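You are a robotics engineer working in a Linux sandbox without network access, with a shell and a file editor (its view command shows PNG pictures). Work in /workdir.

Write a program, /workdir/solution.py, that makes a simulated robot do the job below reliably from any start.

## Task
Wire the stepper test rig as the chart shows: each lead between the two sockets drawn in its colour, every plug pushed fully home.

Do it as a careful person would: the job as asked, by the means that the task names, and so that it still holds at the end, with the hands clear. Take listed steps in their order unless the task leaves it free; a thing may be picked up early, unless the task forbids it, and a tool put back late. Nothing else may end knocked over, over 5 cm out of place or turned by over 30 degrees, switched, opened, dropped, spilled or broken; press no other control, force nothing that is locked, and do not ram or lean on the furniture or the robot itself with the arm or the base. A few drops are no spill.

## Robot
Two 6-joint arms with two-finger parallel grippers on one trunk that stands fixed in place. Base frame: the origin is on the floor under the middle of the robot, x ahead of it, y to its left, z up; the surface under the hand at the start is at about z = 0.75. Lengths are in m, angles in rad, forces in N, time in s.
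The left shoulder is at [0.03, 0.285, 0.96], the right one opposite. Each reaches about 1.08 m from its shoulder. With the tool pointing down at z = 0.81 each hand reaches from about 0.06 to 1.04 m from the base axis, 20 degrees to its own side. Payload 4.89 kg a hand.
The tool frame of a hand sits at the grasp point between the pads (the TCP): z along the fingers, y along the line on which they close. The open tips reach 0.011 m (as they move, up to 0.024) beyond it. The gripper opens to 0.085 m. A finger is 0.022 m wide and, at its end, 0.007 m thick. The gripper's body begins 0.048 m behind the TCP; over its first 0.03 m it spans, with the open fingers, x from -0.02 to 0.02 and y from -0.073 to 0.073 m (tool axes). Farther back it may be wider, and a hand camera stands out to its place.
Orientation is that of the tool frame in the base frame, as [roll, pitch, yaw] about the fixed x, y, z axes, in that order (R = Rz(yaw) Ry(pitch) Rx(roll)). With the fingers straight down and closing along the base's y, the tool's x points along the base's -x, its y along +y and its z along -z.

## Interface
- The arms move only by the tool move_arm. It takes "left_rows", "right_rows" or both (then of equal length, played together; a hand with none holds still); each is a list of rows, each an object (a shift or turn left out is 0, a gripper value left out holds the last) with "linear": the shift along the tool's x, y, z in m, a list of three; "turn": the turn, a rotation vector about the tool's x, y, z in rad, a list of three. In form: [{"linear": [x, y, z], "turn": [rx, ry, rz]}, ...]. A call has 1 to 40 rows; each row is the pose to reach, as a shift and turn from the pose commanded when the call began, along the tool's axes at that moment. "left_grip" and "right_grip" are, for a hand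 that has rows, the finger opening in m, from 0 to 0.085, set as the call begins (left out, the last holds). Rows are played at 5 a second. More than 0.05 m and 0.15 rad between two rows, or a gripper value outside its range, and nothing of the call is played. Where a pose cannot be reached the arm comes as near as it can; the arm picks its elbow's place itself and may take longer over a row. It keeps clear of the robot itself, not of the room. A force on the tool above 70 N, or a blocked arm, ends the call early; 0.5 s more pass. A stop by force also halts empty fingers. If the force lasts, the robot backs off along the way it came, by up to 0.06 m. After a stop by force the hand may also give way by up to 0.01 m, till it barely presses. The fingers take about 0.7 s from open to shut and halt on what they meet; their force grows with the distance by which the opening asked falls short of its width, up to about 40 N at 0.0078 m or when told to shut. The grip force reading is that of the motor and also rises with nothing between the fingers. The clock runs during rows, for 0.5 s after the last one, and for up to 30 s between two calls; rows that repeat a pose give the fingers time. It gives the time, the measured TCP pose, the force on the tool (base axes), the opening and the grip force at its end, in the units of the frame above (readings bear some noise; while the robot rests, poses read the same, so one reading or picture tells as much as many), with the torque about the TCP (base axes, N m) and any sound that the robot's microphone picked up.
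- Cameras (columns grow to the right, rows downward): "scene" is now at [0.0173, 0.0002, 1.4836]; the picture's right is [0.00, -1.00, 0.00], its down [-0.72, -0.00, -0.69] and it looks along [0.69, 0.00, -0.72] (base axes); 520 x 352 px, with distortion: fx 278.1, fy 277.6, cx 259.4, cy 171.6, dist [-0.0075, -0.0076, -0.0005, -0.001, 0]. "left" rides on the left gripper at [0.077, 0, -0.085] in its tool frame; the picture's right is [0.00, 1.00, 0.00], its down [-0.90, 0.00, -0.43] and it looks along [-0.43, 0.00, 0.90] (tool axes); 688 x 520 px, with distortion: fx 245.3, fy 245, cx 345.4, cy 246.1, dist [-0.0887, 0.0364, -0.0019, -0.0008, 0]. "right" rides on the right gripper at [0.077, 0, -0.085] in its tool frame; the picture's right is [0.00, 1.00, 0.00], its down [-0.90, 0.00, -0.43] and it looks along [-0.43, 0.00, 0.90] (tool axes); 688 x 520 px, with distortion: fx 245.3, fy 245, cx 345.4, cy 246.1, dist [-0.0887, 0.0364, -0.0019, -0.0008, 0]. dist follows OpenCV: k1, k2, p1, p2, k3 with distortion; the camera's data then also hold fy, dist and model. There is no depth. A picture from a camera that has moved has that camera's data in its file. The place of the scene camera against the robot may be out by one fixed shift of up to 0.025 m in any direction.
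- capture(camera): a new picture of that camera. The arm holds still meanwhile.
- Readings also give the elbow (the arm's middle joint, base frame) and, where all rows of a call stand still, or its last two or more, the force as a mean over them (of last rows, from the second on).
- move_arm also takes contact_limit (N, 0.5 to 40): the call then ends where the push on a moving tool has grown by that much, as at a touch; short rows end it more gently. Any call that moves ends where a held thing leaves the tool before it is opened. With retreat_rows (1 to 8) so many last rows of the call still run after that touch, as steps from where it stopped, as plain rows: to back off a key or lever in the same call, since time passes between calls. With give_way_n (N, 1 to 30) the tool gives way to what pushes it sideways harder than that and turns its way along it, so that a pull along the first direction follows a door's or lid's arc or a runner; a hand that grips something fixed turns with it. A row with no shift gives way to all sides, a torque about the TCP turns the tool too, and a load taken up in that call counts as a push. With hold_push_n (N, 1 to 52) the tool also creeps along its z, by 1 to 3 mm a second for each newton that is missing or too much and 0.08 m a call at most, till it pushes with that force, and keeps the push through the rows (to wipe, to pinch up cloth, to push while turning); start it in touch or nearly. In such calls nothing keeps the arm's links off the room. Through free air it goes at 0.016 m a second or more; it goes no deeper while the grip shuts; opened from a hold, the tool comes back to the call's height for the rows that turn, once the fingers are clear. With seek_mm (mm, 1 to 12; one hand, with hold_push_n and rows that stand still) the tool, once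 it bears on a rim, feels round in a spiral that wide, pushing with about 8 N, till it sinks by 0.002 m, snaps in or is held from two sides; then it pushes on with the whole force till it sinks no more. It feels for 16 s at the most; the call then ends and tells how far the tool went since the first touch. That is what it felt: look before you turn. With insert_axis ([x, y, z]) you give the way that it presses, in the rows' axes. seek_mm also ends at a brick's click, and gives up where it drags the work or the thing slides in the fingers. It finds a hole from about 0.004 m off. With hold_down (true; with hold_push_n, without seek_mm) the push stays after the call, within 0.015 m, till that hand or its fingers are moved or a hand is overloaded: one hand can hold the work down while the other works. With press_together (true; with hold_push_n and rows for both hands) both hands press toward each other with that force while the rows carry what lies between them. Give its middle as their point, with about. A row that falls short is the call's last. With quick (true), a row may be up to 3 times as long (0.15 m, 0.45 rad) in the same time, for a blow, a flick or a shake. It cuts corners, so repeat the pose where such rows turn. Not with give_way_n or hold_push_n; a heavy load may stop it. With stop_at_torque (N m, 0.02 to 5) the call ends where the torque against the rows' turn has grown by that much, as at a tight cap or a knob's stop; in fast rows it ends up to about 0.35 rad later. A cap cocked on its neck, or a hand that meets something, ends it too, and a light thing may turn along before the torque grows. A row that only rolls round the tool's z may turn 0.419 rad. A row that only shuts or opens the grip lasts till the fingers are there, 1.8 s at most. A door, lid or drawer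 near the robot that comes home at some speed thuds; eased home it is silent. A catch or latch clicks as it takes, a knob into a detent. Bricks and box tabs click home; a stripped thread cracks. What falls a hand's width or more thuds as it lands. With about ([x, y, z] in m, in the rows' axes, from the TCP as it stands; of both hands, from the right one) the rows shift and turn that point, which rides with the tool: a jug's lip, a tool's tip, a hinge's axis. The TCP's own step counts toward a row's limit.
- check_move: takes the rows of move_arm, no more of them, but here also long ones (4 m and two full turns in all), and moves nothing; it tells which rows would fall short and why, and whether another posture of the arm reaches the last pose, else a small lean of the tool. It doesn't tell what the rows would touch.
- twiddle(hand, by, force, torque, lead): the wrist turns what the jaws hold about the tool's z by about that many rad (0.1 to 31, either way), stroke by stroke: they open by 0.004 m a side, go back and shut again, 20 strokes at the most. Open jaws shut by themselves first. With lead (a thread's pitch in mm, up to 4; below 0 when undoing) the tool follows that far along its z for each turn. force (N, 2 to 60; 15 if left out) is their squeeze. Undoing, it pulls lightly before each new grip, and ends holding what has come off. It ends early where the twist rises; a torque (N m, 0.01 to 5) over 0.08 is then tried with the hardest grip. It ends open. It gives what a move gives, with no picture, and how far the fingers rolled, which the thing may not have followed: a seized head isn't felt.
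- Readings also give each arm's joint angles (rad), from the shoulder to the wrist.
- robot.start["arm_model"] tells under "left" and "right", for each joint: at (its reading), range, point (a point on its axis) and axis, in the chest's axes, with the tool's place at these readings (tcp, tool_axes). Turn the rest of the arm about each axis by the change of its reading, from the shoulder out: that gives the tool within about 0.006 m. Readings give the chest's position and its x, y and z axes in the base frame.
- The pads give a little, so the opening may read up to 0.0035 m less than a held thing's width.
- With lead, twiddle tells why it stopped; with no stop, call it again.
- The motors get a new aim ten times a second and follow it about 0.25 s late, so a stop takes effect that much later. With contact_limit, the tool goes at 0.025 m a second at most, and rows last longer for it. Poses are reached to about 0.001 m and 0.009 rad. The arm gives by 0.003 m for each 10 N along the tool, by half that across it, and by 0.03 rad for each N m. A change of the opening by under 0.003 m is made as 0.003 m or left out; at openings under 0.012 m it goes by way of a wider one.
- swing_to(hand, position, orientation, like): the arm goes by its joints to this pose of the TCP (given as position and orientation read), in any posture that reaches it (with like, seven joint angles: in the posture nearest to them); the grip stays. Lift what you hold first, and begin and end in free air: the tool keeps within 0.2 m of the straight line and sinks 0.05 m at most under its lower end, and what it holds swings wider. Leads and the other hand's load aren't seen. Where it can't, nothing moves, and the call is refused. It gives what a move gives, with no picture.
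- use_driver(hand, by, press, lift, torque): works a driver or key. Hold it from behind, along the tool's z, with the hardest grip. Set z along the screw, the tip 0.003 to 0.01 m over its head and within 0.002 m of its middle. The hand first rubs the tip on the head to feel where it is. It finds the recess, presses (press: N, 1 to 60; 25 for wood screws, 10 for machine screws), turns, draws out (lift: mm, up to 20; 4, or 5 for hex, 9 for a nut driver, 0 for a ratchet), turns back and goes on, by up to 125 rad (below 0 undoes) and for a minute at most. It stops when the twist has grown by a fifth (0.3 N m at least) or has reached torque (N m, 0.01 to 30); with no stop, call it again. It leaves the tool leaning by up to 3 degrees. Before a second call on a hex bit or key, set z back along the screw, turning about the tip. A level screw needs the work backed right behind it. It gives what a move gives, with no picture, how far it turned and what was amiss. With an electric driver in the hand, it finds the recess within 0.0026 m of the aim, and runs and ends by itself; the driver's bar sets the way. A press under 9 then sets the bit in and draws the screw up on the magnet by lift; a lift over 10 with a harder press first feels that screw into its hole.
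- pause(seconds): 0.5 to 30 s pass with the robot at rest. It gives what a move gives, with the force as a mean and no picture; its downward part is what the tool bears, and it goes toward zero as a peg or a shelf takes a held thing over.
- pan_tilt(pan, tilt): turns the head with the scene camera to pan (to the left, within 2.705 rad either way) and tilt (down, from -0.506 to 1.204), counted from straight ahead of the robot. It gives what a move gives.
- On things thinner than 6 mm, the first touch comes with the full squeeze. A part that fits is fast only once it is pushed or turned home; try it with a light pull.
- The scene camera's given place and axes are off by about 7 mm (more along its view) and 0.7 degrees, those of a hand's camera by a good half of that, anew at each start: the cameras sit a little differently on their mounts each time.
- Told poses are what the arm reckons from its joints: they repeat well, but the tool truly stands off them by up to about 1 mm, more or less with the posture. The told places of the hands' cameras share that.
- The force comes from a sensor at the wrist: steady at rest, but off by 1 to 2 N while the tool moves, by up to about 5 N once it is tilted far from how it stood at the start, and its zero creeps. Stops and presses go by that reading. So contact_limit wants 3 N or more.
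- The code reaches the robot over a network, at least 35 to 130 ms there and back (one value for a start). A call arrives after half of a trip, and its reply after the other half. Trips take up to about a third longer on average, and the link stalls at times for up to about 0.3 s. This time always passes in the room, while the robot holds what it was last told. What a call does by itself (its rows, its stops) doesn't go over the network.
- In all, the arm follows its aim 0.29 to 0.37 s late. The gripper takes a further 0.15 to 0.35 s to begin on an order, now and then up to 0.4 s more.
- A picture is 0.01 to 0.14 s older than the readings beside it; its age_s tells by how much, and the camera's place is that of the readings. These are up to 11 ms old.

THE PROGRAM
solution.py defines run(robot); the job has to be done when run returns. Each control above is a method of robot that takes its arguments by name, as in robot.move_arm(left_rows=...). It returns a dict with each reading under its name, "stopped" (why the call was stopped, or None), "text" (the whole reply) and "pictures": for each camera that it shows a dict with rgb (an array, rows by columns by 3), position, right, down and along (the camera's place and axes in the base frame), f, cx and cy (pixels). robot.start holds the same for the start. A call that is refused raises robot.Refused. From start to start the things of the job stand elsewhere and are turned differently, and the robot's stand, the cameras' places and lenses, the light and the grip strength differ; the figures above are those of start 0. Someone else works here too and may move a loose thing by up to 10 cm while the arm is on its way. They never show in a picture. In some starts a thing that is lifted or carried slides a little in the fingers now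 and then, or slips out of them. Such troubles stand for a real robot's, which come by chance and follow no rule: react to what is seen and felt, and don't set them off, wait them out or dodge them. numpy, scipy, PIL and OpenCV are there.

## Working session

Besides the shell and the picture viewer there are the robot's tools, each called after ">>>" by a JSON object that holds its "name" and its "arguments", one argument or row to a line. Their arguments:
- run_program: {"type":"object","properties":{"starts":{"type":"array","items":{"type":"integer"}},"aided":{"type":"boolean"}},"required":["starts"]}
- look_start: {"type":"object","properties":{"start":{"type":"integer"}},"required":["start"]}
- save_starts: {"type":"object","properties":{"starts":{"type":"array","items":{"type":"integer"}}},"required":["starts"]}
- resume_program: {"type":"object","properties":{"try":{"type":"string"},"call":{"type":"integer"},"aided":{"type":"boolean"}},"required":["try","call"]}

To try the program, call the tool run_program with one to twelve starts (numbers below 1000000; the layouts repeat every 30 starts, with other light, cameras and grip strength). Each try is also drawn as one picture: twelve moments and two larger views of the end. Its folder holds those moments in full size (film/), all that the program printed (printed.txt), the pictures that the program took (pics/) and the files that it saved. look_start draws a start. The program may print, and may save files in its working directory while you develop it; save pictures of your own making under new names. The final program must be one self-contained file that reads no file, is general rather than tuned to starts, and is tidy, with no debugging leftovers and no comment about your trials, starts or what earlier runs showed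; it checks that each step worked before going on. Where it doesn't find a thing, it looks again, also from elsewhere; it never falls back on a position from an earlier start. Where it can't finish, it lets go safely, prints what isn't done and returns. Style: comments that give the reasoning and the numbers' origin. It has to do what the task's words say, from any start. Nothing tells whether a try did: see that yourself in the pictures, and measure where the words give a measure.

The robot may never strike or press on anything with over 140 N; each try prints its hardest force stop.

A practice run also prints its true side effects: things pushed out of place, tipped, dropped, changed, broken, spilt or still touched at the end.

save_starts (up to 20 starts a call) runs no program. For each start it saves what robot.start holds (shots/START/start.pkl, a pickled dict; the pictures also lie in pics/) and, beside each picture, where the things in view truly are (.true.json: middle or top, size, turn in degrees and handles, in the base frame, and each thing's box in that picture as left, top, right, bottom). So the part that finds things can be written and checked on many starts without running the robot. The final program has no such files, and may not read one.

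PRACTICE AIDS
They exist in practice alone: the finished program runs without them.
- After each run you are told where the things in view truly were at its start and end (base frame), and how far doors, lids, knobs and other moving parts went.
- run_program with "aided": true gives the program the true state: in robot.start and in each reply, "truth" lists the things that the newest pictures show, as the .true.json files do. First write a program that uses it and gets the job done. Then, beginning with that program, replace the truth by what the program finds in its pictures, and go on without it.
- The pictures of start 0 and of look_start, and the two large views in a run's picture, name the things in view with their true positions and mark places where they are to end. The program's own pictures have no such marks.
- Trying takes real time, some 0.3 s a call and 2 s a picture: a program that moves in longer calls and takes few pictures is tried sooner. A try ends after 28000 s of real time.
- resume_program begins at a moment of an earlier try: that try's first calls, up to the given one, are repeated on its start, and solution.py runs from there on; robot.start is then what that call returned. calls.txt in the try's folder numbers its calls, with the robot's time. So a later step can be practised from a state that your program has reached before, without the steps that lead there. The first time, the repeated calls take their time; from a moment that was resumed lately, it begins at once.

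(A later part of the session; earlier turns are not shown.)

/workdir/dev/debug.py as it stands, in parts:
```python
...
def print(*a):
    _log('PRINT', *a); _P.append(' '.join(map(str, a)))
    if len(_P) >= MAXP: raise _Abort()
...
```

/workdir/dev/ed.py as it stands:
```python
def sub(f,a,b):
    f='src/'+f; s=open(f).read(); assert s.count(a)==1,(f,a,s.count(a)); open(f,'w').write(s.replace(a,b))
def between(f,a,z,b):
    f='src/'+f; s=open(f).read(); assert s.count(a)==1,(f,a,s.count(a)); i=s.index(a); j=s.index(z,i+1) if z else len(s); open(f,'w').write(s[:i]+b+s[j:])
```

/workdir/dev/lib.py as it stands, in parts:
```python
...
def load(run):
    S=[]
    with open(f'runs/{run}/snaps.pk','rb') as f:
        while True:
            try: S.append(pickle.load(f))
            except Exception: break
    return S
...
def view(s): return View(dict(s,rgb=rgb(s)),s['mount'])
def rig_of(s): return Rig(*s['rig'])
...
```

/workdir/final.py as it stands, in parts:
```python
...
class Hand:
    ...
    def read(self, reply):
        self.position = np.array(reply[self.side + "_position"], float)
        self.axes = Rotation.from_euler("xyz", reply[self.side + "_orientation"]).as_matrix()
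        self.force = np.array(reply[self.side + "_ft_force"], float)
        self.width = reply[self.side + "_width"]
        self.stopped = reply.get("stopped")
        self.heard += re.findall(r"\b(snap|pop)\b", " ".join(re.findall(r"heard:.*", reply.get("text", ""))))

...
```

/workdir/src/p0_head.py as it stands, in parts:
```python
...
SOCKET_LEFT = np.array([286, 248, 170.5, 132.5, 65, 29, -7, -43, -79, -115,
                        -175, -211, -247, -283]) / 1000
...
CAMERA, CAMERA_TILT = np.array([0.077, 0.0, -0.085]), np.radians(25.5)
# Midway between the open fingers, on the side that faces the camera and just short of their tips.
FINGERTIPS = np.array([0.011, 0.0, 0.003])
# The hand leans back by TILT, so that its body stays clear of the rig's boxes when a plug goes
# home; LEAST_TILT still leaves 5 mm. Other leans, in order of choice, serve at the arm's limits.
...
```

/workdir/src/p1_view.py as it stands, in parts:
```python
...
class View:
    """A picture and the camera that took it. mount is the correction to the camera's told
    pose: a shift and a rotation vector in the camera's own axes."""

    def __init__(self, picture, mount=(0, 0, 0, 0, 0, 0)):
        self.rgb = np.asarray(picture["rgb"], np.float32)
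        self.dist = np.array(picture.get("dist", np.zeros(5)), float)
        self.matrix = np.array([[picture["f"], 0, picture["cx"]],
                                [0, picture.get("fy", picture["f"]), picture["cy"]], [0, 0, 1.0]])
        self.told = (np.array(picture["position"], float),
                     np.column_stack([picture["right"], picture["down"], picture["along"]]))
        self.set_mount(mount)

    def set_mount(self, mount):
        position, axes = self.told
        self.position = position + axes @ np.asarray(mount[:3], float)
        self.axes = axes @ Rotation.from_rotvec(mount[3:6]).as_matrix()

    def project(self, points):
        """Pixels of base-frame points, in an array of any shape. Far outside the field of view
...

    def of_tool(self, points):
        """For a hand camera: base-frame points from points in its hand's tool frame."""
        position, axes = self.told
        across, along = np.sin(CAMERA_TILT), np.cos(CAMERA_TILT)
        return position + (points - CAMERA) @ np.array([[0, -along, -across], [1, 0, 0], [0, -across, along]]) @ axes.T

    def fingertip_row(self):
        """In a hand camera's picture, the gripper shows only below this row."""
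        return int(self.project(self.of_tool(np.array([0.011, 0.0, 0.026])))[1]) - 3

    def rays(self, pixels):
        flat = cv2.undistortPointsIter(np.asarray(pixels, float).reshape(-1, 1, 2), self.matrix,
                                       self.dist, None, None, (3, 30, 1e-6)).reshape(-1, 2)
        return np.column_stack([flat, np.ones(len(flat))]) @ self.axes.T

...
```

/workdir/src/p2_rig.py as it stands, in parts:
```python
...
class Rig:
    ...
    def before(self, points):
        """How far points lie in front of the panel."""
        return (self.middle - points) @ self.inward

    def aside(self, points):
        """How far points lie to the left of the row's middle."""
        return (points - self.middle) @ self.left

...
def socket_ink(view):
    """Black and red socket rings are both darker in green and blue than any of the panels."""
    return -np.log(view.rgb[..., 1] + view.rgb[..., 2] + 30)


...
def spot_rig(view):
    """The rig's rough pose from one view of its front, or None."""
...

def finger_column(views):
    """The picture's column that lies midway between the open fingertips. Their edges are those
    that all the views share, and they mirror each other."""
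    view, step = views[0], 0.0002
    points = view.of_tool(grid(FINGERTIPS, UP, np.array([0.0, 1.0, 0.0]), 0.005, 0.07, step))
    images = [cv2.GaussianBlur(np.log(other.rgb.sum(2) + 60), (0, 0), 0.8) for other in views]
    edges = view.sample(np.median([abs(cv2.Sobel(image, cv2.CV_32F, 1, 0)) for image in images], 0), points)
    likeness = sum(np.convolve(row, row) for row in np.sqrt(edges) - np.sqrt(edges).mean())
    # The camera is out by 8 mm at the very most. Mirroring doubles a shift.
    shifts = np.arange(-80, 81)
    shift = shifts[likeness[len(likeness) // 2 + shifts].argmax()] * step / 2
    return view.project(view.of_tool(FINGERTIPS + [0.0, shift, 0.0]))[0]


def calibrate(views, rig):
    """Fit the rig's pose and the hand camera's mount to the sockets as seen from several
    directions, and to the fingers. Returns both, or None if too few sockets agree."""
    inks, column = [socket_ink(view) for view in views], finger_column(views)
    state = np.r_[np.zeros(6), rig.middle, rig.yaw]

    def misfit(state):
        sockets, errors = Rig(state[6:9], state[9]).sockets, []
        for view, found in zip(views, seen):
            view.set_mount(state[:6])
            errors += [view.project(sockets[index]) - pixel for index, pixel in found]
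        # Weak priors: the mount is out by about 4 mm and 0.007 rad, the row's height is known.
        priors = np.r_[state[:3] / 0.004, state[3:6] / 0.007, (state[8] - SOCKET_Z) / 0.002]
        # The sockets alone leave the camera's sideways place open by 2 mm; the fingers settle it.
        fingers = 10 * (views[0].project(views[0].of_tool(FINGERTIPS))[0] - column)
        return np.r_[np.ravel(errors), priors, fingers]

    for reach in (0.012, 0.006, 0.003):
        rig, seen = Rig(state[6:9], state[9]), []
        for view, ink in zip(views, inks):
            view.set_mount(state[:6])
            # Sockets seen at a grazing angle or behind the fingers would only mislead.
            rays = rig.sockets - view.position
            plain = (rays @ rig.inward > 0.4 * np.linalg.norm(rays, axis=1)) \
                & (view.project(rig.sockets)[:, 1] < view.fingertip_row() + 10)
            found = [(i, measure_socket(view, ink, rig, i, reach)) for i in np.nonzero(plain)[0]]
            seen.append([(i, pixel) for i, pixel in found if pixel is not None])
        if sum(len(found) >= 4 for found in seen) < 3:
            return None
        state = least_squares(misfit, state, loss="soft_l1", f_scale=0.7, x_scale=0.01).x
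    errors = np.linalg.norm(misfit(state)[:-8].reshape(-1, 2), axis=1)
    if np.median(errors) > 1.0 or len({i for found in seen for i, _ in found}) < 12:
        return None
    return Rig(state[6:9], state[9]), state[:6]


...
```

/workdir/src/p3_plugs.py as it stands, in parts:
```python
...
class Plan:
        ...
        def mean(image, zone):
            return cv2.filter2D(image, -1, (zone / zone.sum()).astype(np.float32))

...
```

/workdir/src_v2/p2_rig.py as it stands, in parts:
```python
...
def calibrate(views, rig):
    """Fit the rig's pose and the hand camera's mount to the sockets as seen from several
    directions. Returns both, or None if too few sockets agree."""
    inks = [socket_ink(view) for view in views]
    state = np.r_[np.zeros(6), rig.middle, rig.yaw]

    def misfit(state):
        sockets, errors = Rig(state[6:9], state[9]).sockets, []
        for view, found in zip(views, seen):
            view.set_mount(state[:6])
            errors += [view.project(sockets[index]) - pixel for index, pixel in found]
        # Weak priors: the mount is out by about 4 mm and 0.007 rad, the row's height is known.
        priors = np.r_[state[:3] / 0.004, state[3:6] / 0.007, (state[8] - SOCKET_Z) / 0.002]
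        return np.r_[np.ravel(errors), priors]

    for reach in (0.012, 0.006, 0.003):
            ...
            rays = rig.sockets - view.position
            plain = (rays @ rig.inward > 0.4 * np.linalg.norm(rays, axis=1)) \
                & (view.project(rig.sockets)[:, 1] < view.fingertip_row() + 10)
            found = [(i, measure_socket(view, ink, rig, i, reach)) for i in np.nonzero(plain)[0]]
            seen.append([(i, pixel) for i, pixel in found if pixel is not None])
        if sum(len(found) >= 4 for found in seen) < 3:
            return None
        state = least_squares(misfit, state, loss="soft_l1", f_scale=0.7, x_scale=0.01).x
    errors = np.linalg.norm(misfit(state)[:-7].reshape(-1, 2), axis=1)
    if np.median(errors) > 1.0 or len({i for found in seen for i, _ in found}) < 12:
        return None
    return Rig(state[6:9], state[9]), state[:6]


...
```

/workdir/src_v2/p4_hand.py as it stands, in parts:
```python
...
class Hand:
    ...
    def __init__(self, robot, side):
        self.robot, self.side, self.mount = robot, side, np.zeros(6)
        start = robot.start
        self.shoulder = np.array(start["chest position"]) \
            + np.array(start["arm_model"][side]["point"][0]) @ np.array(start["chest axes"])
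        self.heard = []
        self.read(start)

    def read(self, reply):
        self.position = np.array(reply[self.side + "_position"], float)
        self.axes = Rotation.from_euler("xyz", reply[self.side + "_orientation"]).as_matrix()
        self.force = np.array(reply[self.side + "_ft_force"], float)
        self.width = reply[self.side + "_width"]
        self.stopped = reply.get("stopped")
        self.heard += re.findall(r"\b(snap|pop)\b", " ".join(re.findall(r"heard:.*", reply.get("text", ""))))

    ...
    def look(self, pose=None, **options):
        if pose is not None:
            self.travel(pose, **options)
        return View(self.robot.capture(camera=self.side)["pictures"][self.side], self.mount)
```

```bash
cd /workdir; sed -n 258,305p src/p5_job.py; echo ------; cat dev/t16.py; echo ------; cat dev/t17.py; echo -----; cat dev/t18.py; echo -----; cat dev/t19.py; echo ----; cat dev/x_pin.py; echo ---; cat dev/debug.py; cat dev/ed.py
```

```text
        """How far the held plug's pin has gone past the sockets' mouths."""
        return TIP - self.rig.before(self.held_middle(self.rig.yaw))

    def push(self, depth, limit):
        """Push the held plug toward this depth until the force has grown by limit, then take the
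        load off the arm, or the fingers would spring against the panel when they open."""
        hand, inward = self.hand, self.rig.inward
        hand.move(hand.shifted((depth - self.depth()) * inward), step=0.004, contact_limit=limit)
        load = (self.unloaded - hand.force) @ inward
        if load > 3:
            hand.move(hand.shifted(-load / STIFFNESS * inward))

    def level(self):
        """Bring the hand to the height at which it holds a plug that is in its socket."""
        self.hand.move(self.hand.shifted((SOCKET_Z + self.hold.above - self.hand.position[2]) * UP))

    def regrip(self):
        """A plug that has scraped over the rim sits askew in the fingers, and jams. Let go of it,
        so that the socket straightens it, and take it again with the hand right in line."""
        hand, rig = self.hand, self.rig
        hand.grip(NARROW_OPENING)
        self.hold = self.hold._replace(above=GRASP_ABOVE)
        self.level()
        hand.grip(0.0)
        self.check_hold()
        # Across its length the hand is twice as stiff.
        hand.move(hand.shifted((hand.force - self.unloaded) @ rig.left / (2 * STIFFNESS) * rig.left))

    def enter(self):
        """Push the pin about half way into the socket before it. False if it finds no way in."""
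        hand = self.hand
        # In line, the pin slides in with 4 to 8 N; more than that means it has met the rim.
        self.push(0.011, 9)
        rim = self.depth()
        if rim > 0.007:
            return True
        hand.play([{"linear": [0.0, 0.0, 0.0]}] * 2, hold_push_n=11, seek_mm=5,
                  insert_axis=(self.rig.inward @ hand.axes).tolist())
        # The socket bears the plug by itself only once 8 mm of the pin are in it.
        if self.depth() < rim + 0.008:
            self.level()
            self.push(rim + 0.013, 12)
        if self.depth() < rim + 0.008:
            return False
        self.regrip()
        return True

    def plug_in(self, socket, partner):
------
exec(open('dev/lib.py').read())
def samples(r):
    S=load(r)
    for l in open(f'runs/{r}/log.txt'):
        w=l.split()
        if w[2]=='PIN': yield S[int(w[3])],w[4],int(w[5]),int(w[6]),np.array(w[7:10],float)
if __name__=='__main__':
    ims=[]
    for r in sys.argv[1:]:
        for s,c,k,dt,m in samples(r):
            rig=rig_of(s); v=view(s)
            t=np.arange(60,5,-0.5)/1000; y=np.arange(8,-8.1,-0.25)/1000
            im=v.sample(v.rgb,m+t[:,None,None]*rig.inward+y[None,:,None]*rig.left)[:,:,::-1]
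            im=cv2.resize(np.clip(im*1.3,0,255).astype(np.uint8),None,fx=1.85,fy=1.85); im[int(50*1.85),:12]=(0,0,255)
            cv2.putText(im,f'{k} {dt}',(2,14),0,0.5,(0,255,255),1); ims.append(im)
    sheet(ims,14)
------
__name__='x'; exec(open('dev/t16.py').read())
for r in sys.argv[1:]:
    o={0:[],8:[],-8:[]}
    for s,c,k,dt,m in samples(r): o[dt].append(np.array(measure_pin(view(s),m,rig_of(s).yaw))*1000)
    print(r)
    for dt,a in o.items():
        a=np.array(a); print(' ',dt,'tip',a[:,1].round().astype(int),'len',(a[:,1]-a[:,0]).round(1)); 
    print('  y',np.array(o[0])[:,2])
    L=open(f'runs/012{r[3:]}/log.txt').read().split('\n'); f=[]
    for i,l in enumerate(L):
        if 'PLUG_IN' in l: k=int(re.search(r'\((\d+)',l).group(1))
        if 'snap' in l and 'PRINT' not in l: f.append(float(re.search(r' u(-?[\d.]+)',l).group(1))-SOCKET_LEFT[k]*1000)
    print('  felt',np.array(f).round(1))
-----
exec(open('dev/lib.py').read())
for r in sorted(glob.glob('runs/01[23]*')):
    S=[]
    with open(f'{r}/snaps.pk','rb') as f:
        while not S or not S[-1]['rig']: S.append(pickle.load(f))
    s=S[-1]; V=[view(x) for x in S[-7:-1]]; old=rig_of(s); row0=V[0].fingertip_row()
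    rig,mount=calibrate(V,spot_rig(V[0]))
    L=open(f'{r}/log.txt').read().split('\n'); f=[]
    for i,l in enumerate(L):
        if 'PLUG_IN' in l: k=int(re.search(r'\((\d+)',l).group(1))
        if 'snap' in l and 'PRINT' not in l: f.append(float(re.search(r' u(-?[\d.]+)',l).group(1))-SOCKET_LEFT[k]*1000)
    print(r[14:],'felt %.1f  new-old u %.1f d %.1f z %.1f'%(np.median(f[:8]),old.aside(rig.middle)*1000,old.before(rig.middle)*1000,(rig.middle-old.middle)[2]*1000),'res %.1f'%(np.median(f[:8])-old.aside(rig.middle)*1000),(mount*1000).round(1),row0,V[0].fingertip_row())
-----
exec(open('dev/lib.py').read())
def y0(V,mount,half,z=0.003,x=0.011):
    v=V[0]; step=0.0002
    pts=v.of_tool(grid(np.array([x,0,z]),UP,np.array([0,1.,0]),0.005,half,step))
    ims=[cv2.GaussianBlur(np.log(o.rgb.sum(2)+60),(0,0),0.8) for o in V]; v.set_mount(mount)
    e=v.sample(np.median([abs(cv2.Sobel(i,cv2.CV_32F,1,0)) for i in ims],0),pts); e=np.sqrt(e); e-=e.mean()
    l=sum(np.convolve(r,r) for r in e); sh=np.arange(-80,81)
    return sh[l[len(l)//2+sh].argmax()]*step/2*1000
for r in ('33','41','52','47'):
    S=load('016_start'+r); m=S[-1]['mount']
    wide=[view(s) for s in S if s['w']>0.08]; mid=[view(s) for s in S if 0.02<s['w']<0.03]; shut=[view(s) for s in S if s['w']<0.015]
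    print(r,'open',[y0(wide,m,0.07,z) for z in (0.003,-0.01)],'26',[y0(mid,m,0.03,z) for z in (0.015,0.0)],'shut',[y0(shut,m,0.025,z) for z in (0.015,0.0)])
    s=[s for s in S if s['w']<0.015][0]; v=view(s); print('   tool origin via camera - reading',((v.of_tool(np.zeros(3))-s['p'])@s['R']*1000).round(2), (m*1000).round(1))
----

def _work(self):
    self.survey(); plan = self.overview(); rig, hand = self.rig, self.hand
    for colour in ('red', 'white', 'yellow', 'black', 'orange', 'blue', 'green'):
        plug = plan.plugs(colour, 2)[0]
        self.pick(colour, plug, plug.middle); hold = self.hold
        # the socket nearest to the plug, and its neighbours on other panels within the cord's reach
        near = np.argsort(abs(SOCKET_LEFT - rig.aside(plug.middle)))
        for n, socket in enumerate((near[0], near[4])):
            other = np.argsort(abs(SOCKET_LEFT - SOCKET_LEFT[socket]))[1]
            spot = rig.at((SOCKET_LEFT[socket] + SOCKET_LEFT[other]) / 2, TIP + 0.035, SOCKET_Z + 0.035)
            for dt in ((0, 8) if n == 0 else (0, -8)):
                self.hold = hold._replace(tilt=hold.tilt + np.radians(dt))
                if dt == 0: self.carry(spot, spot[2])
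                else: hand.travel(self.hold.pose(spot, rig.yaw))
                hand.look(); _log('PIN', _N[2] - 1, colour, socket, dt, *self.held_middle(rig.yaw))
        self.hold = hold
        self.lay_down(plug.middle)
Job.work = _work
---


# ======================= development wrapper (not part of the final program)
import pickle as _pk, time as _tm, traceback as _tb, builtins as _bi, os as _os
class _Abort(BaseException): pass
MAXP = 25; _P = []; _LOG = open('log.txt', 'w'); _N = [0, 0.0, 0]; _JOB = [None]
def _f(x):
    if isinstance(x, Plug): return f'Plug({_f(x.middle)},{np.degrees(x.yaw):.0f}deg,{x.score:.2f})'
    if isinstance(x, np.ndarray) and x.shape == (3,):
        r = _JOB[0].rig
        return f'[u{r.aside(x)*1000:.0f} d{r.before(x)*1000:.0f} z{x[2]*1000:.0f}]' if r else str(x.round(4))
    if isinstance(x, (list, tuple)): return '(' + ','.join(map(_f, x)) + ')'
    if isinstance(x, (str, int, np.bool_, float, type(None), set, dict)): return str(x)
    return type(x).__name__
def _log(*a): _LOG.write(f'c{_N[0]} t{_N[1]:.0f} ' + ' '.join(map(str, a)) + '\n'); _LOG.flush()
def print(*a):
    _log('PRINT', *a); _P.append(' '.join(map(str, a)))
    if len(_P) >= MAXP: raise _Abort()
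class _Proxy:
    def __init__(s, robot): s.r = robot; s.start = robot.start; s.Refused = robot.Refused
    def __getattr__(s, name):
        fn = getattr(s.r, name)
        def call(**kw):
            r = fn(**kw); _N[0] += 1; _N[1] = r.get('time_s', _N[1]); j = _JOB[0]
            if name == 'capture':
                d = dict(r['pictures'][kw['camera']]); ok, b = cv2.imencode('.png', np.ascontiguousarray(d.pop('rgb')[:, :, ::-1]))
                d.update(png=b.tobytes(), p=j.hand.position, R=j.hand.axes, w=j.hand.width, truth=r.get('truth'), call=_N[0], mount=j.hand.mount,
                         rig=j.rig and (j.rig.middle, j.rig.yaw), mat=j.mat and (j.mat.middle, j.mat.yaw), home=set(j.home))
                with open('snaps.pk', 'ab') as f: _pk.dump(d, f)
                _log('  pic', _N[2]); _N[2] += 1
            elif 'right_position' in r:
                p = np.array(r['right_position']); F = np.array(r['right_ft_force'])
                pos = f'u{j.rig.aside(p)*1000:.1f} d{j.rig.before(p)*1000:.1f} z{p[2]*1000:.1f}' if j.rig else p.round(4)
                _log('  .', name[:4], len(kw.get('right_rows', [])), {k[:9]: v for k, v in kw.items() if 'rows' not in k and 'axis' not in k} or '', pos, 'F', F.round(1), f"w{r['right_width']*1000:.1f}",
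                     f"g{r['right_finger_force']:.0f}", r['stopped'] or '', *re.findall(r'heard:.*', r['text']), *(re.findall(r'(?:seek|note).*', r['text'])))
            return r
        return call
def _wrap(name):
    fn = getattr(Job, name)
    def g(self, *a, **k):
        if name in ('plug_in', 'lay_down', 'wire', 'tug', 'inspect'): _log(name.upper(), _f(a))
        r = fn(self, *a, **k)
        if name == 'pick': _log('pick tilt', round(np.degrees(self.hold.tilt)), np.round(np.array(self.hold[1:]) * 1000, 1))
        elif r is not None: _log(name, _f(a[:1]), '->', _f(r))
        if name == 'survey': _log('rig', self.rig.middle.round(4), np.degrees(self.rig.yaw).round(2), 'mat', self.mat.middle.round(4), np.degrees(self.mat.yaw).round(2), 'mount', (self.hand.mount * 1000).round(1), self.chart)
        return r
    setattr(Job, name, g)
for _n in 'survey order next_move pick plug_in lay_down wire loose_plugs inspect tug seated'.split():
    if hasattr(Job, _n): _wrap(_n)
_init = Job.__init__
def _i(self, robot): _init(self, robot); _JOB[0] = self
Job.__init__ = _i
_run = run
def run(robot):
    try: _run(_Proxy(robot))
    except _Abort: _JOB[0].let_go(); _JOB[0].overview()
    except Exception: _log(_tb.format_exc()); raise
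    _bi.print(f'home {len(_JOB[0].home)} prints {len(_P)}', _P[0][:90] if _P else '')
def sub(f,a,b):
    f='src/'+f; s=open(f).read(); assert s.count(a)==1,(f,a,s.count(a)); open(f,'w').write(s.replace(a,b))
def between(f,a,z,b):
    f='src/'+f; s=open(f).read(); assert s.count(a)==1,(f,a,s.count(a)); i=s.index(a); j=s.index(z,i+1) if z else len(s); open(f,'w').write(s[:i]+b+s[j:])
```

```bash
cd /workdir; cat dev/lib.py; cat > dev/t20.py <<'E'
exec(open('dev/lib.py').read())
for r in ('33','41','52','47'):
    S=load('016_start'+r)
    o=np.array([(np.array(s['position'])-s['p'])@s['R']*1000 for s in S])
    print(r,np.median(o,0).round(2),o.std(0).round(2),len(o), o[:10,1].round(1))
E
python3 dev/t20.py; python3 - <<'E'
import pickle
s=pickle.load(open('/workdir/shots/3/start.pkl','rb'))
print(s.keys()); print(s['pictures']['right'].keys())
E
head -20 runs/016_start33/calls.txt | cut -c1-200
```

```text
import pickle,glob,sys,time
exec(''.join(open(f).read() for f in sorted(glob.glob('src/p[0-9]*.py'))))
np.set_printoptions(precision=2,suppress=True,linewidth=200)
def load(run):
    S=[]
    with open(f'runs/{run}/snaps.pk','rb') as f:
        while True:
            try: S.append(pickle.load(f))
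            except Exception: break
    return S
def rgb(s): return cv2.imdecode(np.frombuffer(s['png'],np.uint8),1)[:,:,::-1]
def view(s): return View(dict(s,rgb=rgb(s)),s['mount'])
def rig_of(s): return Rig(*s['rig'])
def mat_of(s): return Mat(s['mat'][0][:2],s['mat'][1])
COL={'red':(0,0,255),'orange':(0,140,255),'yellow':(0,255,255),'green':(0,200,0),'blue':(255,60,0),'black':(255,0,255),'white':(255,255,255)}
def show(plan):
    a=np.nan_to_num(plan.view.sample(plan.view.rgb,plan.points))[:,:,::-1]
    b=sum(plan.share[n][...,None]*np.array(c) for n,c in COL.items())+30*plan.seen[...,None]
    return np.clip(np.hstack([a,b]),0,255).astype(np.uint8)
def sheet(ims,cols,out='v/a.png'):
    o=[np.ascontiguousarray(i) for i in ims]; h=max(i.shape[0] for i in o); w=max(i.shape[1] for i in o)
    o=[cv2.copyMakeBorder(i,0,h-i.shape[0],0,w-i.shape[1],0) for i in o]
    while len(o)%cols: o.append(np.zeros_like(o[0]))
    cv2.imwrite(out,np.vstack([np.hstack(o[i:i+cols]) for i in range(0,len(o),cols)]))
def crop(s,tag,w=500,rows=(0,330),gain=True):
    im=rgb(s)[rows[0]:rows[1],:,::-1].astype(np.float32)
    if gain: im=np.clip(im*min(2.2,220/np.percentile(im,99)),0,255)
    im=cv2.resize(im.astype(np.uint8),None,fx=w/im.shape[1],fy=w/im.shape[1],interpolation=cv2.INTER_AREA)
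    cv2.putText(im,tag,(4,im.shape[0]-6),0,0.55,(0,255,255),2); return im
33 [ 78.5    1.6  -83.91] [0.3  0.27 0.31] 45 [1.7 1.6 2.  0.6 1.3 2.2 0.8 1.2 1.5 1.6]
41 [ 75.74  -1.49 -83.12] [0.39 0.3  0.32] 45 [-1.  -0.9 -2.4 -0.5 -1.3 -2.2 -0.7 -1.5 -1.4 -1.6]
52 [ 79.15   0.28 -84.04] [0.21 0.34 0.4 ] 45 [ 0.4  0.3  1.4 -0.8  0.2  1.  -0.8  0.2  0.4  0.2]
47 [ 76.21  -1.37 -83.6 ] [0.33 0.25 0.27] 45 [-1.2 -1.4 -1.8 -0.9 -1.1 -1.6 -0.3 -1.4 -1.4 -1.6]
dict_keys(['stopped', 'text', 'time_s', 'left_position', 'left_orientation', 'left_ft_force', 'left_torque', 'left_width', 'left_finger_force', 'left_joint angles', 'left_elbow', 'right_position', 'right_orientation', 'right_ft_force', 'right_torque', 'right_width', 'right_finger_force', 'right_joint angles', 'right_elbow', 'chest position', 'chest axes', 'head pan, tilt', 'pictures', 'arm_model'])
dict_keys(['position', 'right', 'down', 'along', 'f', 'cx', 'cy', 'fy', 'dist', 'model', 'age_s', 'rgb'])
1 3.4 s move_arm
2 6.1 s move_arm
3 6.1 s capture
4 8.6 s move_arm
5 8.7 s capture
6 10.9 s move_arm
7 11.0 s capture
8 13.6 s move_arm
9 13.6 s capture
10 15.4 s move_arm
11 15.5 s capture
12 17.2 s move_arm
13 17.3 s capture
14 19.9 s move_arm
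15 19.9 s capture
16 22.3 s move_arm
17 22.3 s capture
18 24.2 s move_arm
19 24.3 s capture
20 25.3 s move_arm
```

```bash
cd /workdir; cat > solution.py <<'E'
import numpy as np
def run(robot):
    r = robot.move_arm(right_rows=[{"linear": [0.0, 0.04, 0.0]}, {"linear": [0.0, 0.08, 0.0]}])
    print(r["right_position"])
    r = robot.capture(camera="right")
    print(list(r), r.get("right_position"), r["pictures"]["right"]["position"])
    r = robot.capture(camera="right")
    print(r.get("right_position"), r["pictures"]["right"]["position"], r["text"])
E
```

```text
(no output)
```

>>> {"name": "run_program", "arguments": {
  "starts": [33],
  "aided": true
}}

```text
start 33: the program ran to its end; ended at 1 s after 3 calls; force stops 0; side effects: none; picture: runs/017_start33/film.png
truly, at the start (base frame, m): test lead middle [0.527, -0.052, 0.759]; banana plug middle [0.65, -0.031, 0.762], turned -90.0 degrees; banana plug middle [0.65, -0.073, 0.762], turned -90.0 degrees; test lead middle [0.528, -0.22, 0.759]; banana plug middle [0.65, -0.199, 0.762], turned -90.0 degrees; banana plug middle [0.65, -0.241, 0.762], turned -90.0 degrees; test lead middle [0.528, -0.388, 0.759]; banana plug middle [0.65, -0.367, 0.762], turned -90.0 degrees; banana plug middle [0.65, -0.409, 0.762], turned -90.0 degrees; test lead middle [0.527, -0.472, 0.759]; banana plug middle [0.65, -0.451, 0.762], turned -90.0 degrees; banana plug middle [0.65, -0.493, 0.762], turned -90.0 degrees; test lead middle [0.527, 0.032, 0.759]; banana plug middle [0.649, 0.053, 0.762], turned -90.0 degrees; banana plug middle [0.649, 0.011, 0.762], turned -90.0 degrees; test lead middle [0.528, -0.136, 0.759]
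truly, at the end (base frame, m): test lead middle [0.527, -0.052, 0.759]; banana plug middle [0.65, -0.031, 0.762], turned -90.0 degrees; banana plug middle [0.65, -0.073, 0.762], turned -90.0 degrees; test lead middle [0.528, -0.22, 0.759]; banana plug middle [0.65, -0.199, 0.762], turned -90.0 degrees; banana plug middle [0.65, -0.241, 0.762], turned -90.0 degrees; test lead middle [0.528, -0.388, 0.759]; banana plug middle [0.65, -0.367, 0.762], turned -90.0 degrees; banana plug middle [0.65, -0.409, 0.762], turned -90.0 degrees; test lead middle [0.527, -0.472, 0.759]; banana plug middle [0.65, -0.451, 0.762], turned -90.0 degrees; banana plug middle [0.65, -0.493, 0.762], turned -90.0 degrees; test lead middle [0.527, 0.032, 0.759]; banana plug middle [0.649, 0.053, 0.762], turned -90.0 degrees; banana plug middle [0.649, 0.011, 0.762], turned -90.0 degrees; test lead middle [0.528, -0.136, 0.759]
[0.4861, -0.3277, 1.0824]
['stopped', 'text', 'taken', 'truth', 'pictures'] None [ 0.4075 -0.3259  1.1659]
None [ 0.4075 -0.3261  1.1658] taken
```

```bash
cd /workdir; cat > /tmp/e.py <<'E'
exec(open('dev/ed.py').read())
sub('p1_view.py','''    pose: a shift and a rotation vector in the camera's own axes."""

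    def __init__(self, picture, mount=(0, 0, 0, 0, 0, 0)):
        self.rgb = np.asarray(picture["rgb"], np.float32)
''','''    pose: a shift and a rotation vector in the camera's own axes. seat is a hand camera's told
    pose in its tool frame."""

    def __init__(self, picture, mount=(0, 0, 0, 0, 0, 0), seat=None):
        self.rgb, self.seat = np.asarray(picture["rgb"], np.float32), seat
''')
between('p1_view.py','''        position, axes = self.told
        across, along''','''
    def fingertip_row''','''        (position, axes), (place, turn) = self.told, self.seat
        return position + (points - place) @ turn @ axes.T
''')
sub('p4_hand.py','''        self.read(start)
''','''        self.read(start)
        position, axes = View(start["pictures"][side]).told
        self.seat = (position - self.position) @ self.axes, self.axes.T @ axes
''')
sub('p4_hand.py','''["pictures"][self.side], self.mount)''','''["pictures"][self.side], self.mount, self.seat)''')
E
python3 /tmp/e.py
python3 - <<'E'
s=open('/workdir/dev/lib.py').read()
s=s.replace("""            except Exception: break
    return S
""","""            except Exception: break
            if n and len(S)>=n: break
    return seated(S)
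def seated(S):
    T=[s for s in S if 'seat' not in s]
    if T:
        place=np.median([(np.array(s['position'])-s['p'])@s['R'] for s in T],0)
        turn=Rotation.from_matrix([s['R'].T@np.column_stack([s['right'],s['down'],s['along']]) for s in T]).mean().as_matrix()
        for s in T: s['seat']=(place,turn)
    return S
""").replace("def load(run):","def load(run,n=0):").replace("s['mount'])","s['mount'],s['seat'])")
open('/workdir/dev/lib.py','w').write(s)
s=open('/workdir/dev/debug.py').read()
s=s.replace("mount=j.hand.mount,","mount=j.hand.mount, seat=j.hand.seat,")
open('/workdir/dev/debug.py','w').write(s)
E
cat > dev/t18.py <<'E'
exec(open('dev/lib.py').read())
from multiprocessing import Pool
def one(r):
    S=load(r[5:],40); n=next(i for i,s in enumerate(S) if s['rig']); S=S[:n+1]
    s=S[-1]; V=[view(x) for x in S[-7:-1]]; old=rig_of(s); row0=V[0].fingertip_row()
    rig,mount=calibrate(V,spot_rig(V[0]))
    L=open(f'{r}/log.txt').read().split('\n'); f=[]
    for i,l in enumerate(L):
        if 'PLUG_IN' in l: k=int(re.search(r'\((\d+)',l).group(1))
        if 'snap' in l and 'PRINT' not in l: f.append(float(re.search(r' u(-?[\d.]+)',l).group(1))-SOCKET_LEFT[k]*1000)
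    return ' '.join(map(str,(r[14:],'felt %.1f  new-old u %.1f d %.1f z %.1f'%(np.median(f[:8]),old.aside(rig.middle)*1000,old.before(rig.middle)*1000,(rig.middle-old.middle)[2]*1000),'res %.1f'%(np.median(f[:8])-old.aside(rig.middle)*1000),(mount*1000).round(1),row0,V[0].fingertip_row(), (s['seat'][0]*1000).round(1))))
with Pool(6) as p:
    for l in p.imap(one,sorted(glob.glob('runs/01[23]*'))): print(l)
E
nproc; time python3 dev/t18.py
```

```text
2
31 felt 0.9  new-old u 0.4 d 0.0 z 0.1 res 0.6 [-0.4  0.1 -3.1 -4.3 -4.8 -0.2] 268 266 [ 78.4  -0.8 -83.9]
32 felt -1.5  new-old u -0.6 d -0.0 z 0.2 res -1.0 [-1.9 -1.2 -0.4 -2.  -1.2  1.4] 266 268 [ 77.    1.5 -83.7]
33 felt -2.3  new-old u -1.0 d 0.1 z -0.2 res -1.3 [-0.1  0.2 -2.2 -3.1 -0.9  6.7] 269 267 [ 78.4   1.5 -83.6]
34 felt 1.8  new-old u 0.6 d 0.1 z 0.1 res 1.2 [ 3.3  3.4  4.  -0.7 -3.4 -1.7] 268 261 [ 77.8  -2.  -83.6]
35 felt 0.8  new-old u 0.2 d -0.0 z 0.1 res 0.6 [ 3.  -0.4 -3.3 -4.3 -4.2  7.4] 267 266 [ 77.5  -1.5 -83.8]
41 felt 0.9  new-old u 0.2 d 0.0 z 0.0 res 0.6 [ 3.2 -2.3  2.7 -3.9 -1.4 -0.1] 265 269 [ 75.6  -1.5 -83.2]
43 felt 1.5  new-old u 0.3 d 0.1 z 0.0 res 1.1 [ 2.1  1.6 -6.1 -3.4  3.9  5.3] 266 262 [ 76.8  -1.9 -83.5]
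47 felt 1.7  new-old u 0.6 d 0.0 z -0.1 res 1.1 [ 2.1  1.5  5.1 -3.2  1.  -3.9] 265 262 [ 76.1  -1.4 -83.5]
49 felt 0.1  new-old u 0.0 d -0.0 z 0.0 res 0.1 [-2.1  0.9  0.9  1.4 -1.  -2.9] 264 263 [ 75.4  -0.1 -83.4]
50 felt 1.7  new-old u 0.6 d 0.2 z -0.0 res 1.1 [ 4.  -3.8 -4.   1.7  5.8  1.8] 268 275 [ 77.8  -2.  -83.6]
52 felt -0.3  new-old u -0.3 d -0.0 z -0.0 res 0.0 [-0.3  1.9 -1.1  0.5  3.1  2.3] 270 266 [ 79.2   0.3 -83.7]
54 felt 1.4  new-old u 0.8 d 0.0 z 0.1 res 0.6 [-0.6  2.1  2.2 -4.5 -7.1 -8.1] 266 261 [ 76.9  -1.5 -83.8]
60 felt -1.0  new-old u -0.1 d -0.0 z -0.0 res -0.9 [-0.9 -3.4  7.5 -1.6 -1.2 -6.2] 264 272 [ 75.2   0.1 -83.1]
66 felt -0.8  new-old u -0.7 d -0.0 z -0.1 res -0.1 [ -0.7  -4.5 -15.1  -0.4  -1.7   8.5] 265 271 [ 73.3   0.6 -78.8]
67 felt 0.6  new-old u 0.1 d -0.0 z 0.0 res 0.6 [ 5.9 -1.5  0.8  1.9 -2.1 -2.4] 269 272 [ 78.6  -0.5 -83.9]
68 felt 1.0  new-old u 0.4 d -0.0 z 0.1 res 0.7 [ 4.   1.3  0.2 -4.6  0.5 -4.2] 265 262 [ 76.2  -1.7 -83.5]
69 felt -2.0  new-old u -1.1 d 0.0 z -0.1 res -0.9 [-0.5 -1.2 -0.5 -0.7  9.7  9.7] 266 268 [ 76.9   2.1 -83.5]
70 felt -1.6  new-old u -0.6 d 0.0 z 0.1 res -1.0 [-1.3  0.3 10.8 -7.2  2.5 -2.5] 268 268 [ 78.1   1.4 -83.8]
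71 felt 0.5  new-old u 0.2 d 0.0 z -0.0 res 0.3 [ 1.9 -0.1 -5.6  0.2 -0.9  0.1] 265 265 [ 76.3  -1.3 -83.6]
72 felt 1.7  new-old u 0.7 d 0.0 z 0.1 res 1.0 [ 3.3 -2.6  6.2 -2.8 -3.2  0.1] 269 275 [ 78.4  -1.7 -83.6]
74 felt -1.2  new-old u -0.5 d 0.0 z -0.1 res -0.6 [-3.   4.5 -3.4 -4.5  1.6 -1.7] 264 254 [ 75.3   0.8 -83.2]
75 felt 1.0  new-old u 0.5 d -0.0 z 0.2 res 0.6 [-0.6  2.3 -0.3 -1.1 -0.7 -6.2] 266 262 [ 76.9  -1.6 -83.6]
76 felt 0.7  new-old u 0.2 d 0.0 z 0.0 res 0.5 [ 0.6 -1.7 -3.1 -4.8 -3.6  5.2] 264 266 [ 75.6  -1.1 -83.4]
78 felt -2.1  new-old u -0.7 d 0.1 z -0.2 res -1.5 [-6.1 -1.9  5.4 -0.2  0.   0.4] 267 272 [ 77.3   1.9 -83.6]
real	0m19.529s
user	0m35.749s
sys	0m1.432s
```

```bash
cd /workdir; cat > dev/t21.py <<'E'
exec(open('dev/lib.py').read())
for n in range(0,30,2):
    s=pickle.load(open(f'shots/{n}/start.pkl','rb')); o=[]
    for side in ('right','left'):
        p=np.array(s[side+'_position']); R=Rotation.from_euler('xyz',s[side+'_orientation']).as_matrix()
        c,A=View(s['pictures'][side]).told
        across, along = np.sin(CAMERA_TILT), np.cos(CAMERA_TILT)
        N=np.array([[0, -along, -across], [1, 0, 0], [0, -across, along]])
        o+=[((c-p)@R*1000).round(1),(Rotation.from_matrix(N.T@R.T@A).as_rotvec()*1000).round(1)]
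    print(n,*o)
for r in ('33','47'):
    S=load('016_start'+r)
    for s in S[:12]: print(r,((np.array(s['position'])-s['p'])@s['R']*1000).round(1),((np.array(s['position'])-s['p']-s['R']@CAMERA)*1000).round(1),round(s['w'],3),Rotation.from_matrix(s['R']).as_euler('xyz').round(2))
E
python3 dev/t21.py
```

```text
0 [ 77.5  -1.5 -84. ] [ 1.1 -0.8 -0.5] [ 76.3   0.1 -85.3] [ 0.9 -0.1  0.2]
2 [ 78.8  -0.1 -83.8] [ 0.9 -0.9 -0.3] [ 76.   -0.8 -85.9] [-0.3  0.5 -1.3]
4 [ 77.3   1.9 -83.6] [1.9 0.1 0.9] [ 77.3  -0.9 -85.6] [0.9 0.5 1.3]
6 [ 74.9   0.6 -83.4] [-1.8  1.4  0.3] [ 77.9   0.4 -85.7] [-1.9  1.1  0.8]
8 [ 76.   -1.2 -84.1] [-0.2  0.9  1.3] [ 76.9   1.  -85.3] [-0.9  0.1  1.1]
10 [ 75.3  -0.6 -84.1] [ 0.1 -0.2  0.1] [ 77.1   0.7 -85.7] [0.2 0.4 1. ]
12 [ 75.7   0.8 -84.1] [ 2.2 -0.6 -0.4] [ 77.9  -0.1 -85.6] [1.6 1.3 0.2]
14 [ 76.4  -1.5 -83.8] [ 0.8 -1.5 -0.2] [ 76.7   0.8 -85.3] [ 1.1 -1.  -0.2]
16 [ 76.3  -1.2 -83.7] [ 0.1 -2.8 -0.2] [ 76.9   0.8 -85.4] [-1.1 -1.3  0.3]
18 [ 75.5  -1.3 -83.6] [ 0.3  0.5 -0.7] [ 77.    1.  -85.7] [-0.3 -0.7 -1.4]
20 [ 76.7   1.6 -83.7] [ 1.8 -1.  -0.2] [ 77.4  -0.5 -85.5] [ 1.2 -0.1  0.2]
22 [ 77.3  -1.4 -83.8] [ 0.3 -0.3  0.7] [ 76.3   0.4 -85.4] [ 0.1  0.4 -0.7]
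24 [ 76.1  -2.  -83.5] [ 1.4 -0.   1. ] [ 76.5   1.2 -86. ] [ 2.   0.6 -0. ]
26 [ 77.8  -0.8 -83.7] [-1.3 -0.6 -1.3] [ 76.4   0.  -85.2] [-2.2 -1.5 -0.3]
28 [ 75.2   0.7 -83.7] [-0.7  1.  -0.2] [ 77.6   0.1 -85.5] [-0.3  1.   0. ]
33 [ 78.5   1.7 -85.1] [-1.1  1.6 -1. ] 0.085 [ 3.14  0.84 -3.14]
33 [ 79.    1.6 -84.7] [-1.3  1.5 -1.6] 0.085 [-3.14  0.73 -3.13]
33 [ 77.8   2.  -83.9] [-1.3  1.6 -1.4] 0.085 [ 3.14  0.45 -2.55]
33 [ 79.2   0.6 -84.5] [-1.2  1.4 -1.5] 0.085 [3.14 0.45 2.64]
33 [ 78.5   1.3 -83.8] [-1.2  1.2 -1.5] 0.085 [-3.14  0.25 -3.09]
33 [ 77.7   2.2 -83.8] [-1.4  1.7 -1.4] 0.085 [ 3.14  0.44 -2.54]
33 [ 79.4   0.8 -84.4] [-1.3  1.6 -1.6] 0.085 [3.14 0.45 2.65]
33 [ 78.4   1.2 -84.1] [-1.4  1.2 -0.9] 0.085 [3.14 0.   3.14]
33 [ 78.4   1.5 -83.6] [-1.4  1.4 -1.4] 0.026 [-3.14 -0.01 -3.1 ]
33 [ 78.3   1.6 -83.5] [-1.3  1.5 -1.5] 0.026 [ 3.14  0.   -3.1 ]
33 [ 78.7   1.7 -83.9] [-1.4  1.6 -1.5] 0.026 [-3.14  0.26 -3.1 ]
33 [ 78.3   1.6 -83.8] [-1.   1.6 -1.5] 0.012 [-3.14  0.26 -3.1 ]
47 [ 76.8  -1.2 -83. ] [ 1.7 -1.2 -1.2] 0.085 [ 3.14  0.83 -3.12]
47 [ 76.3  -1.4 -83. ] [ 1.9 -1.4 -0.9] 0.085 [-3.14  0.74 -3.11]
47 [ 77.4  -1.8 -84. ] [ 1.  -1.5 -1.1] 0.085 [ 3.13  0.45 -2.6 ]
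47 [ 76.   -0.9 -82.9] [ 1.1 -1.7 -1.4] 0.085 [-3.14  0.45  2.58]
47 [ 76.   -1.1 -83.7] [ 1.3 -1.1 -1. ] 0.085 [-3.14  0.25  3.14]
47 [ 77.5  -1.6 -83.9] [ 0.9 -1.3 -1.2] 0.085 [ 3.14  0.46 -2.59]
47 [ 75.9  -0.3 -83. ] [ 1.5 -1.3 -1.3] 0.085 [-3.14  0.45  2.59]
47 [ 76.   -1.4 -84. ] [ 1.1 -1.3 -1. ] 0.085 [ 3.13  0.01 -3.11]
47 [ 75.8  -1.4 -83.9] [ 1.2 -1.5 -1.1] 0.025 [-3.14 -0.   -3.14]
47 [ 76.1  -1.6 -83.8] [ 0.9 -1.6 -1.2] 0.025 [ 3.14  0.   -3.14]
47 [ 76.6  -1.4 -83.5] [ 0.8 -1.4 -1.3] 0.025 [-3.14  0.26  3.14]
47 [ 76.2  -1.4 -83.6] [ 1.2 -1.4 -1.2] 0.012 [ 3.14  0.27 -3.14]
```

```bash
cd /workdir; cat > dev/t21.py <<'E'
exec(open('dev/lib.py').read())
for r in sorted(glob.glob('runs/01[01]*')+glob.glob('runs/00[89]*')):
    n=int(r.split('start')[1])
    if n>29: continue
    s=pickle.load(open(f'shots/{n}/start.pkl','rb')); side='right'
    p=np.array(s[side+'_position']); R=Rotation.from_euler('xyz',s[side+'_orientation']).as_matrix()
    c,A=View(s['pictures'][side]).told
    try: S=load(r[5:],60)
    except Exception as e: print(r,e); continue
    b=np.array([np.array(s['position'])-s['p']-s['R']@CAMERA for s in S])*1000
    print(r,((c-p-R@CAMERA)*1000).round(1),np.median(b,0).round(1),b.std(0).round(2),len(b))
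E
python3 dev/t21.py
```

```text
runs/008_start0 [-0.5 -1.5 -1. ] [-0.4 -1.2 -1.2] [0.27 0.23 0.29] 60
runs/008_start1 [ 0.5 -1.2 -1.2] [ 0.8 -1.2 -1.2] [0.2  0.22 0.24] 60
runs/008_start3 [-0.7  1.2 -1.2] [-0.7  1.2 -1.3] [0.16 0.19 0.2 ] 60
runs/008_start4 [-0.3  1.9 -1.4] [-0.3  1.9 -1.6] [0.21 0.32 0.26] 60
runs/009_start0 [-0.5 -1.5 -1. ] [-0.4 -1.2 -1.2] [0.23 0.24 0.29] 60
runs/009_start1 [ 0.5 -1.2 -1.2] [ 0.8 -1.2 -1.2] [0.21 0.23 0.23] 32
runs/009_start3 [-0.7  1.2 -1.2] [-0.7  1.2 -1.2] [0.15 0.16 0.21] 28
runs/009_start4 [-0.3  1.9 -1.4] [-0.4  1.8 -1.4] [0.2  0.22 0.33] 44
runs/009_start5 [-0.7  1.8 -1.4] [-0.8  1.6 -1.3] [0.21 0.2  0.29] 52
runs/009_start6 [ 2.1  0.6 -1.6] [ 2.1  0.7 -1.4] [0.22 0.23 0.25] 60
runs/010_start13 [Errno 2] No such file or directory: 'runs/010_start13/snaps.pk'
runs/011_start24 [Errno 2] No such file or directory: 'runs/011_start24/snaps.pk'
```

```bash
cd /workdir; cat > /tmp/e.py <<'E'
exec(open('dev/ed.py').read())
sub('p1_view.py','''    pose: a shift and a rotation vector in the camera's own axes. seat is a hand camera's told
    pose in its tool frame."""

    def __init__(self, picture, mount=(0, 0, 0, 0, 0, 0), seat=None):
        self.rgb, self.seat = np.asarray(picture["rgb"], np.float32), seat
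''','''    pose: a shift and a rotation vector in the camera's own axes."""

    def __init__(self, picture, mount=(0, 0, 0, 0, 0, 0)):
        self.rgb = np.asarray(picture["rgb"], np.float32)
''')
between('p1_view.py','''    def of_tool(''','''    def rays(''','''    def fingertip_row(self):
        """In a hand camera's picture, the gripper shows only below this row."""
        (position, axes), (x, _, z) = self.told, FINGERTIP - CAMERA
        across, along = np.sin(CAMERA_TILT), np.cos(CAMERA_TILT)
        return int(self.project(position + axes @ [0, -along * x - across * z, along * z - across * x])[1]) - 3

''')
between('p0_head.py','# Midway between the open fingers','# The hand leans back','''# The farthest that the fingers reach, on the side that faces the camera.
FINGERTIP = np.array([0.011, 0.0, 0.026])
''')
between('p2_rig.py','def finger_column','def calibrate','')
sub('p2_rig.py','''    directions, and to the fingers. Returns both, or None if too few sockets agree."""
    inks, column = [socket_ink(view) for view in views], finger_column(views)
''','''    directions. Returns both, or None if too few sockets agree."""
    inks = [socket_ink(view) for view in views]
''')
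between('p2_rig.py','''        # The sockets alone leave''','''
    for reach in''','''        return np.r_[np.ravel(errors), priors]
''')
sub('p2_rig.py','[:-8].reshape','[:-7].reshape')
sub('p4_hand.py','''        self.heard = []
        self.read(start)
        position, axes = View(start["pictures"][side]).told
        self.seat = (position - self.position) @ self.axes, self.axes.T @ axes
''','''        self.heard, self.bias = [], np.zeros(3)
        self.read(start)
        # The told places of the hand and of its camera disagree by up to 2 mm. Things are found
        # with the camera, so the hand's readings follow that, but for heights, which are from touch.
        self.bias[:2] = (start["pictures"][side]["position"] - self.position - self.axes @ CAMERA)[:2]
        self.read(start)
''')
sub('p4_hand.py','''np.array(reply[self.side + "_position"], float)''','''reply[self.side + "_position"] + self.bias''')
sub('p4_hand.py','''self.mount, self.seat)''','''self.mount)''')
E
python3 /tmp/e.py
python3 - <<'E'
s=open('/workdir/dev/lib.py').read()
i=s.index('def seated'); j=s.index('def rgb')
s=s[:i]+'''def bias_of(S): return np.median([np.array(s['position'])-s['p']-s['R']@CAMERA for s in S],0)*[1,1,0]
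'''+s[j:]
s=s.replace('seated(S)','S').replace(",s['seat'])",")")
open('/workdir/dev/lib.py','w').write(s)
s=open('/workdir/dev/debug.py').read()
s=s.replace(" seat=j.hand.seat,","").replace("p = np.array(r['right_position']);","p = np.array(r['right_position']) + j.hand.bias;")
open('/workdir/dev/debug.py','w').write(s)
s=open('/workdir/dev/t16.py').read()
s=s.replace("S=load(r)\n","S=load(r); b=bias_of(S)\n").replace("np.array(w[7:10],float)","np.array(w[7:10],float)+b")
open('/workdir/dev/t16.py','w').write(s)
E
diff <(sed -n '/^def calibrate/,/^def read_chart/p' src/p2_rig.py) <(sed -n '/^def calibrate/,/^def read_chart/p' src_v2/p2_rig.py); python3 dev/t16.py 016_start33 016_start47 016_start41; python3 -c "
exec(open('dev/lib.py').read())
for r in ('33','47','41'): print(view(load('016_start'+r,12)[-1]).fingertip_row())"
```

```text
262
262
269
```

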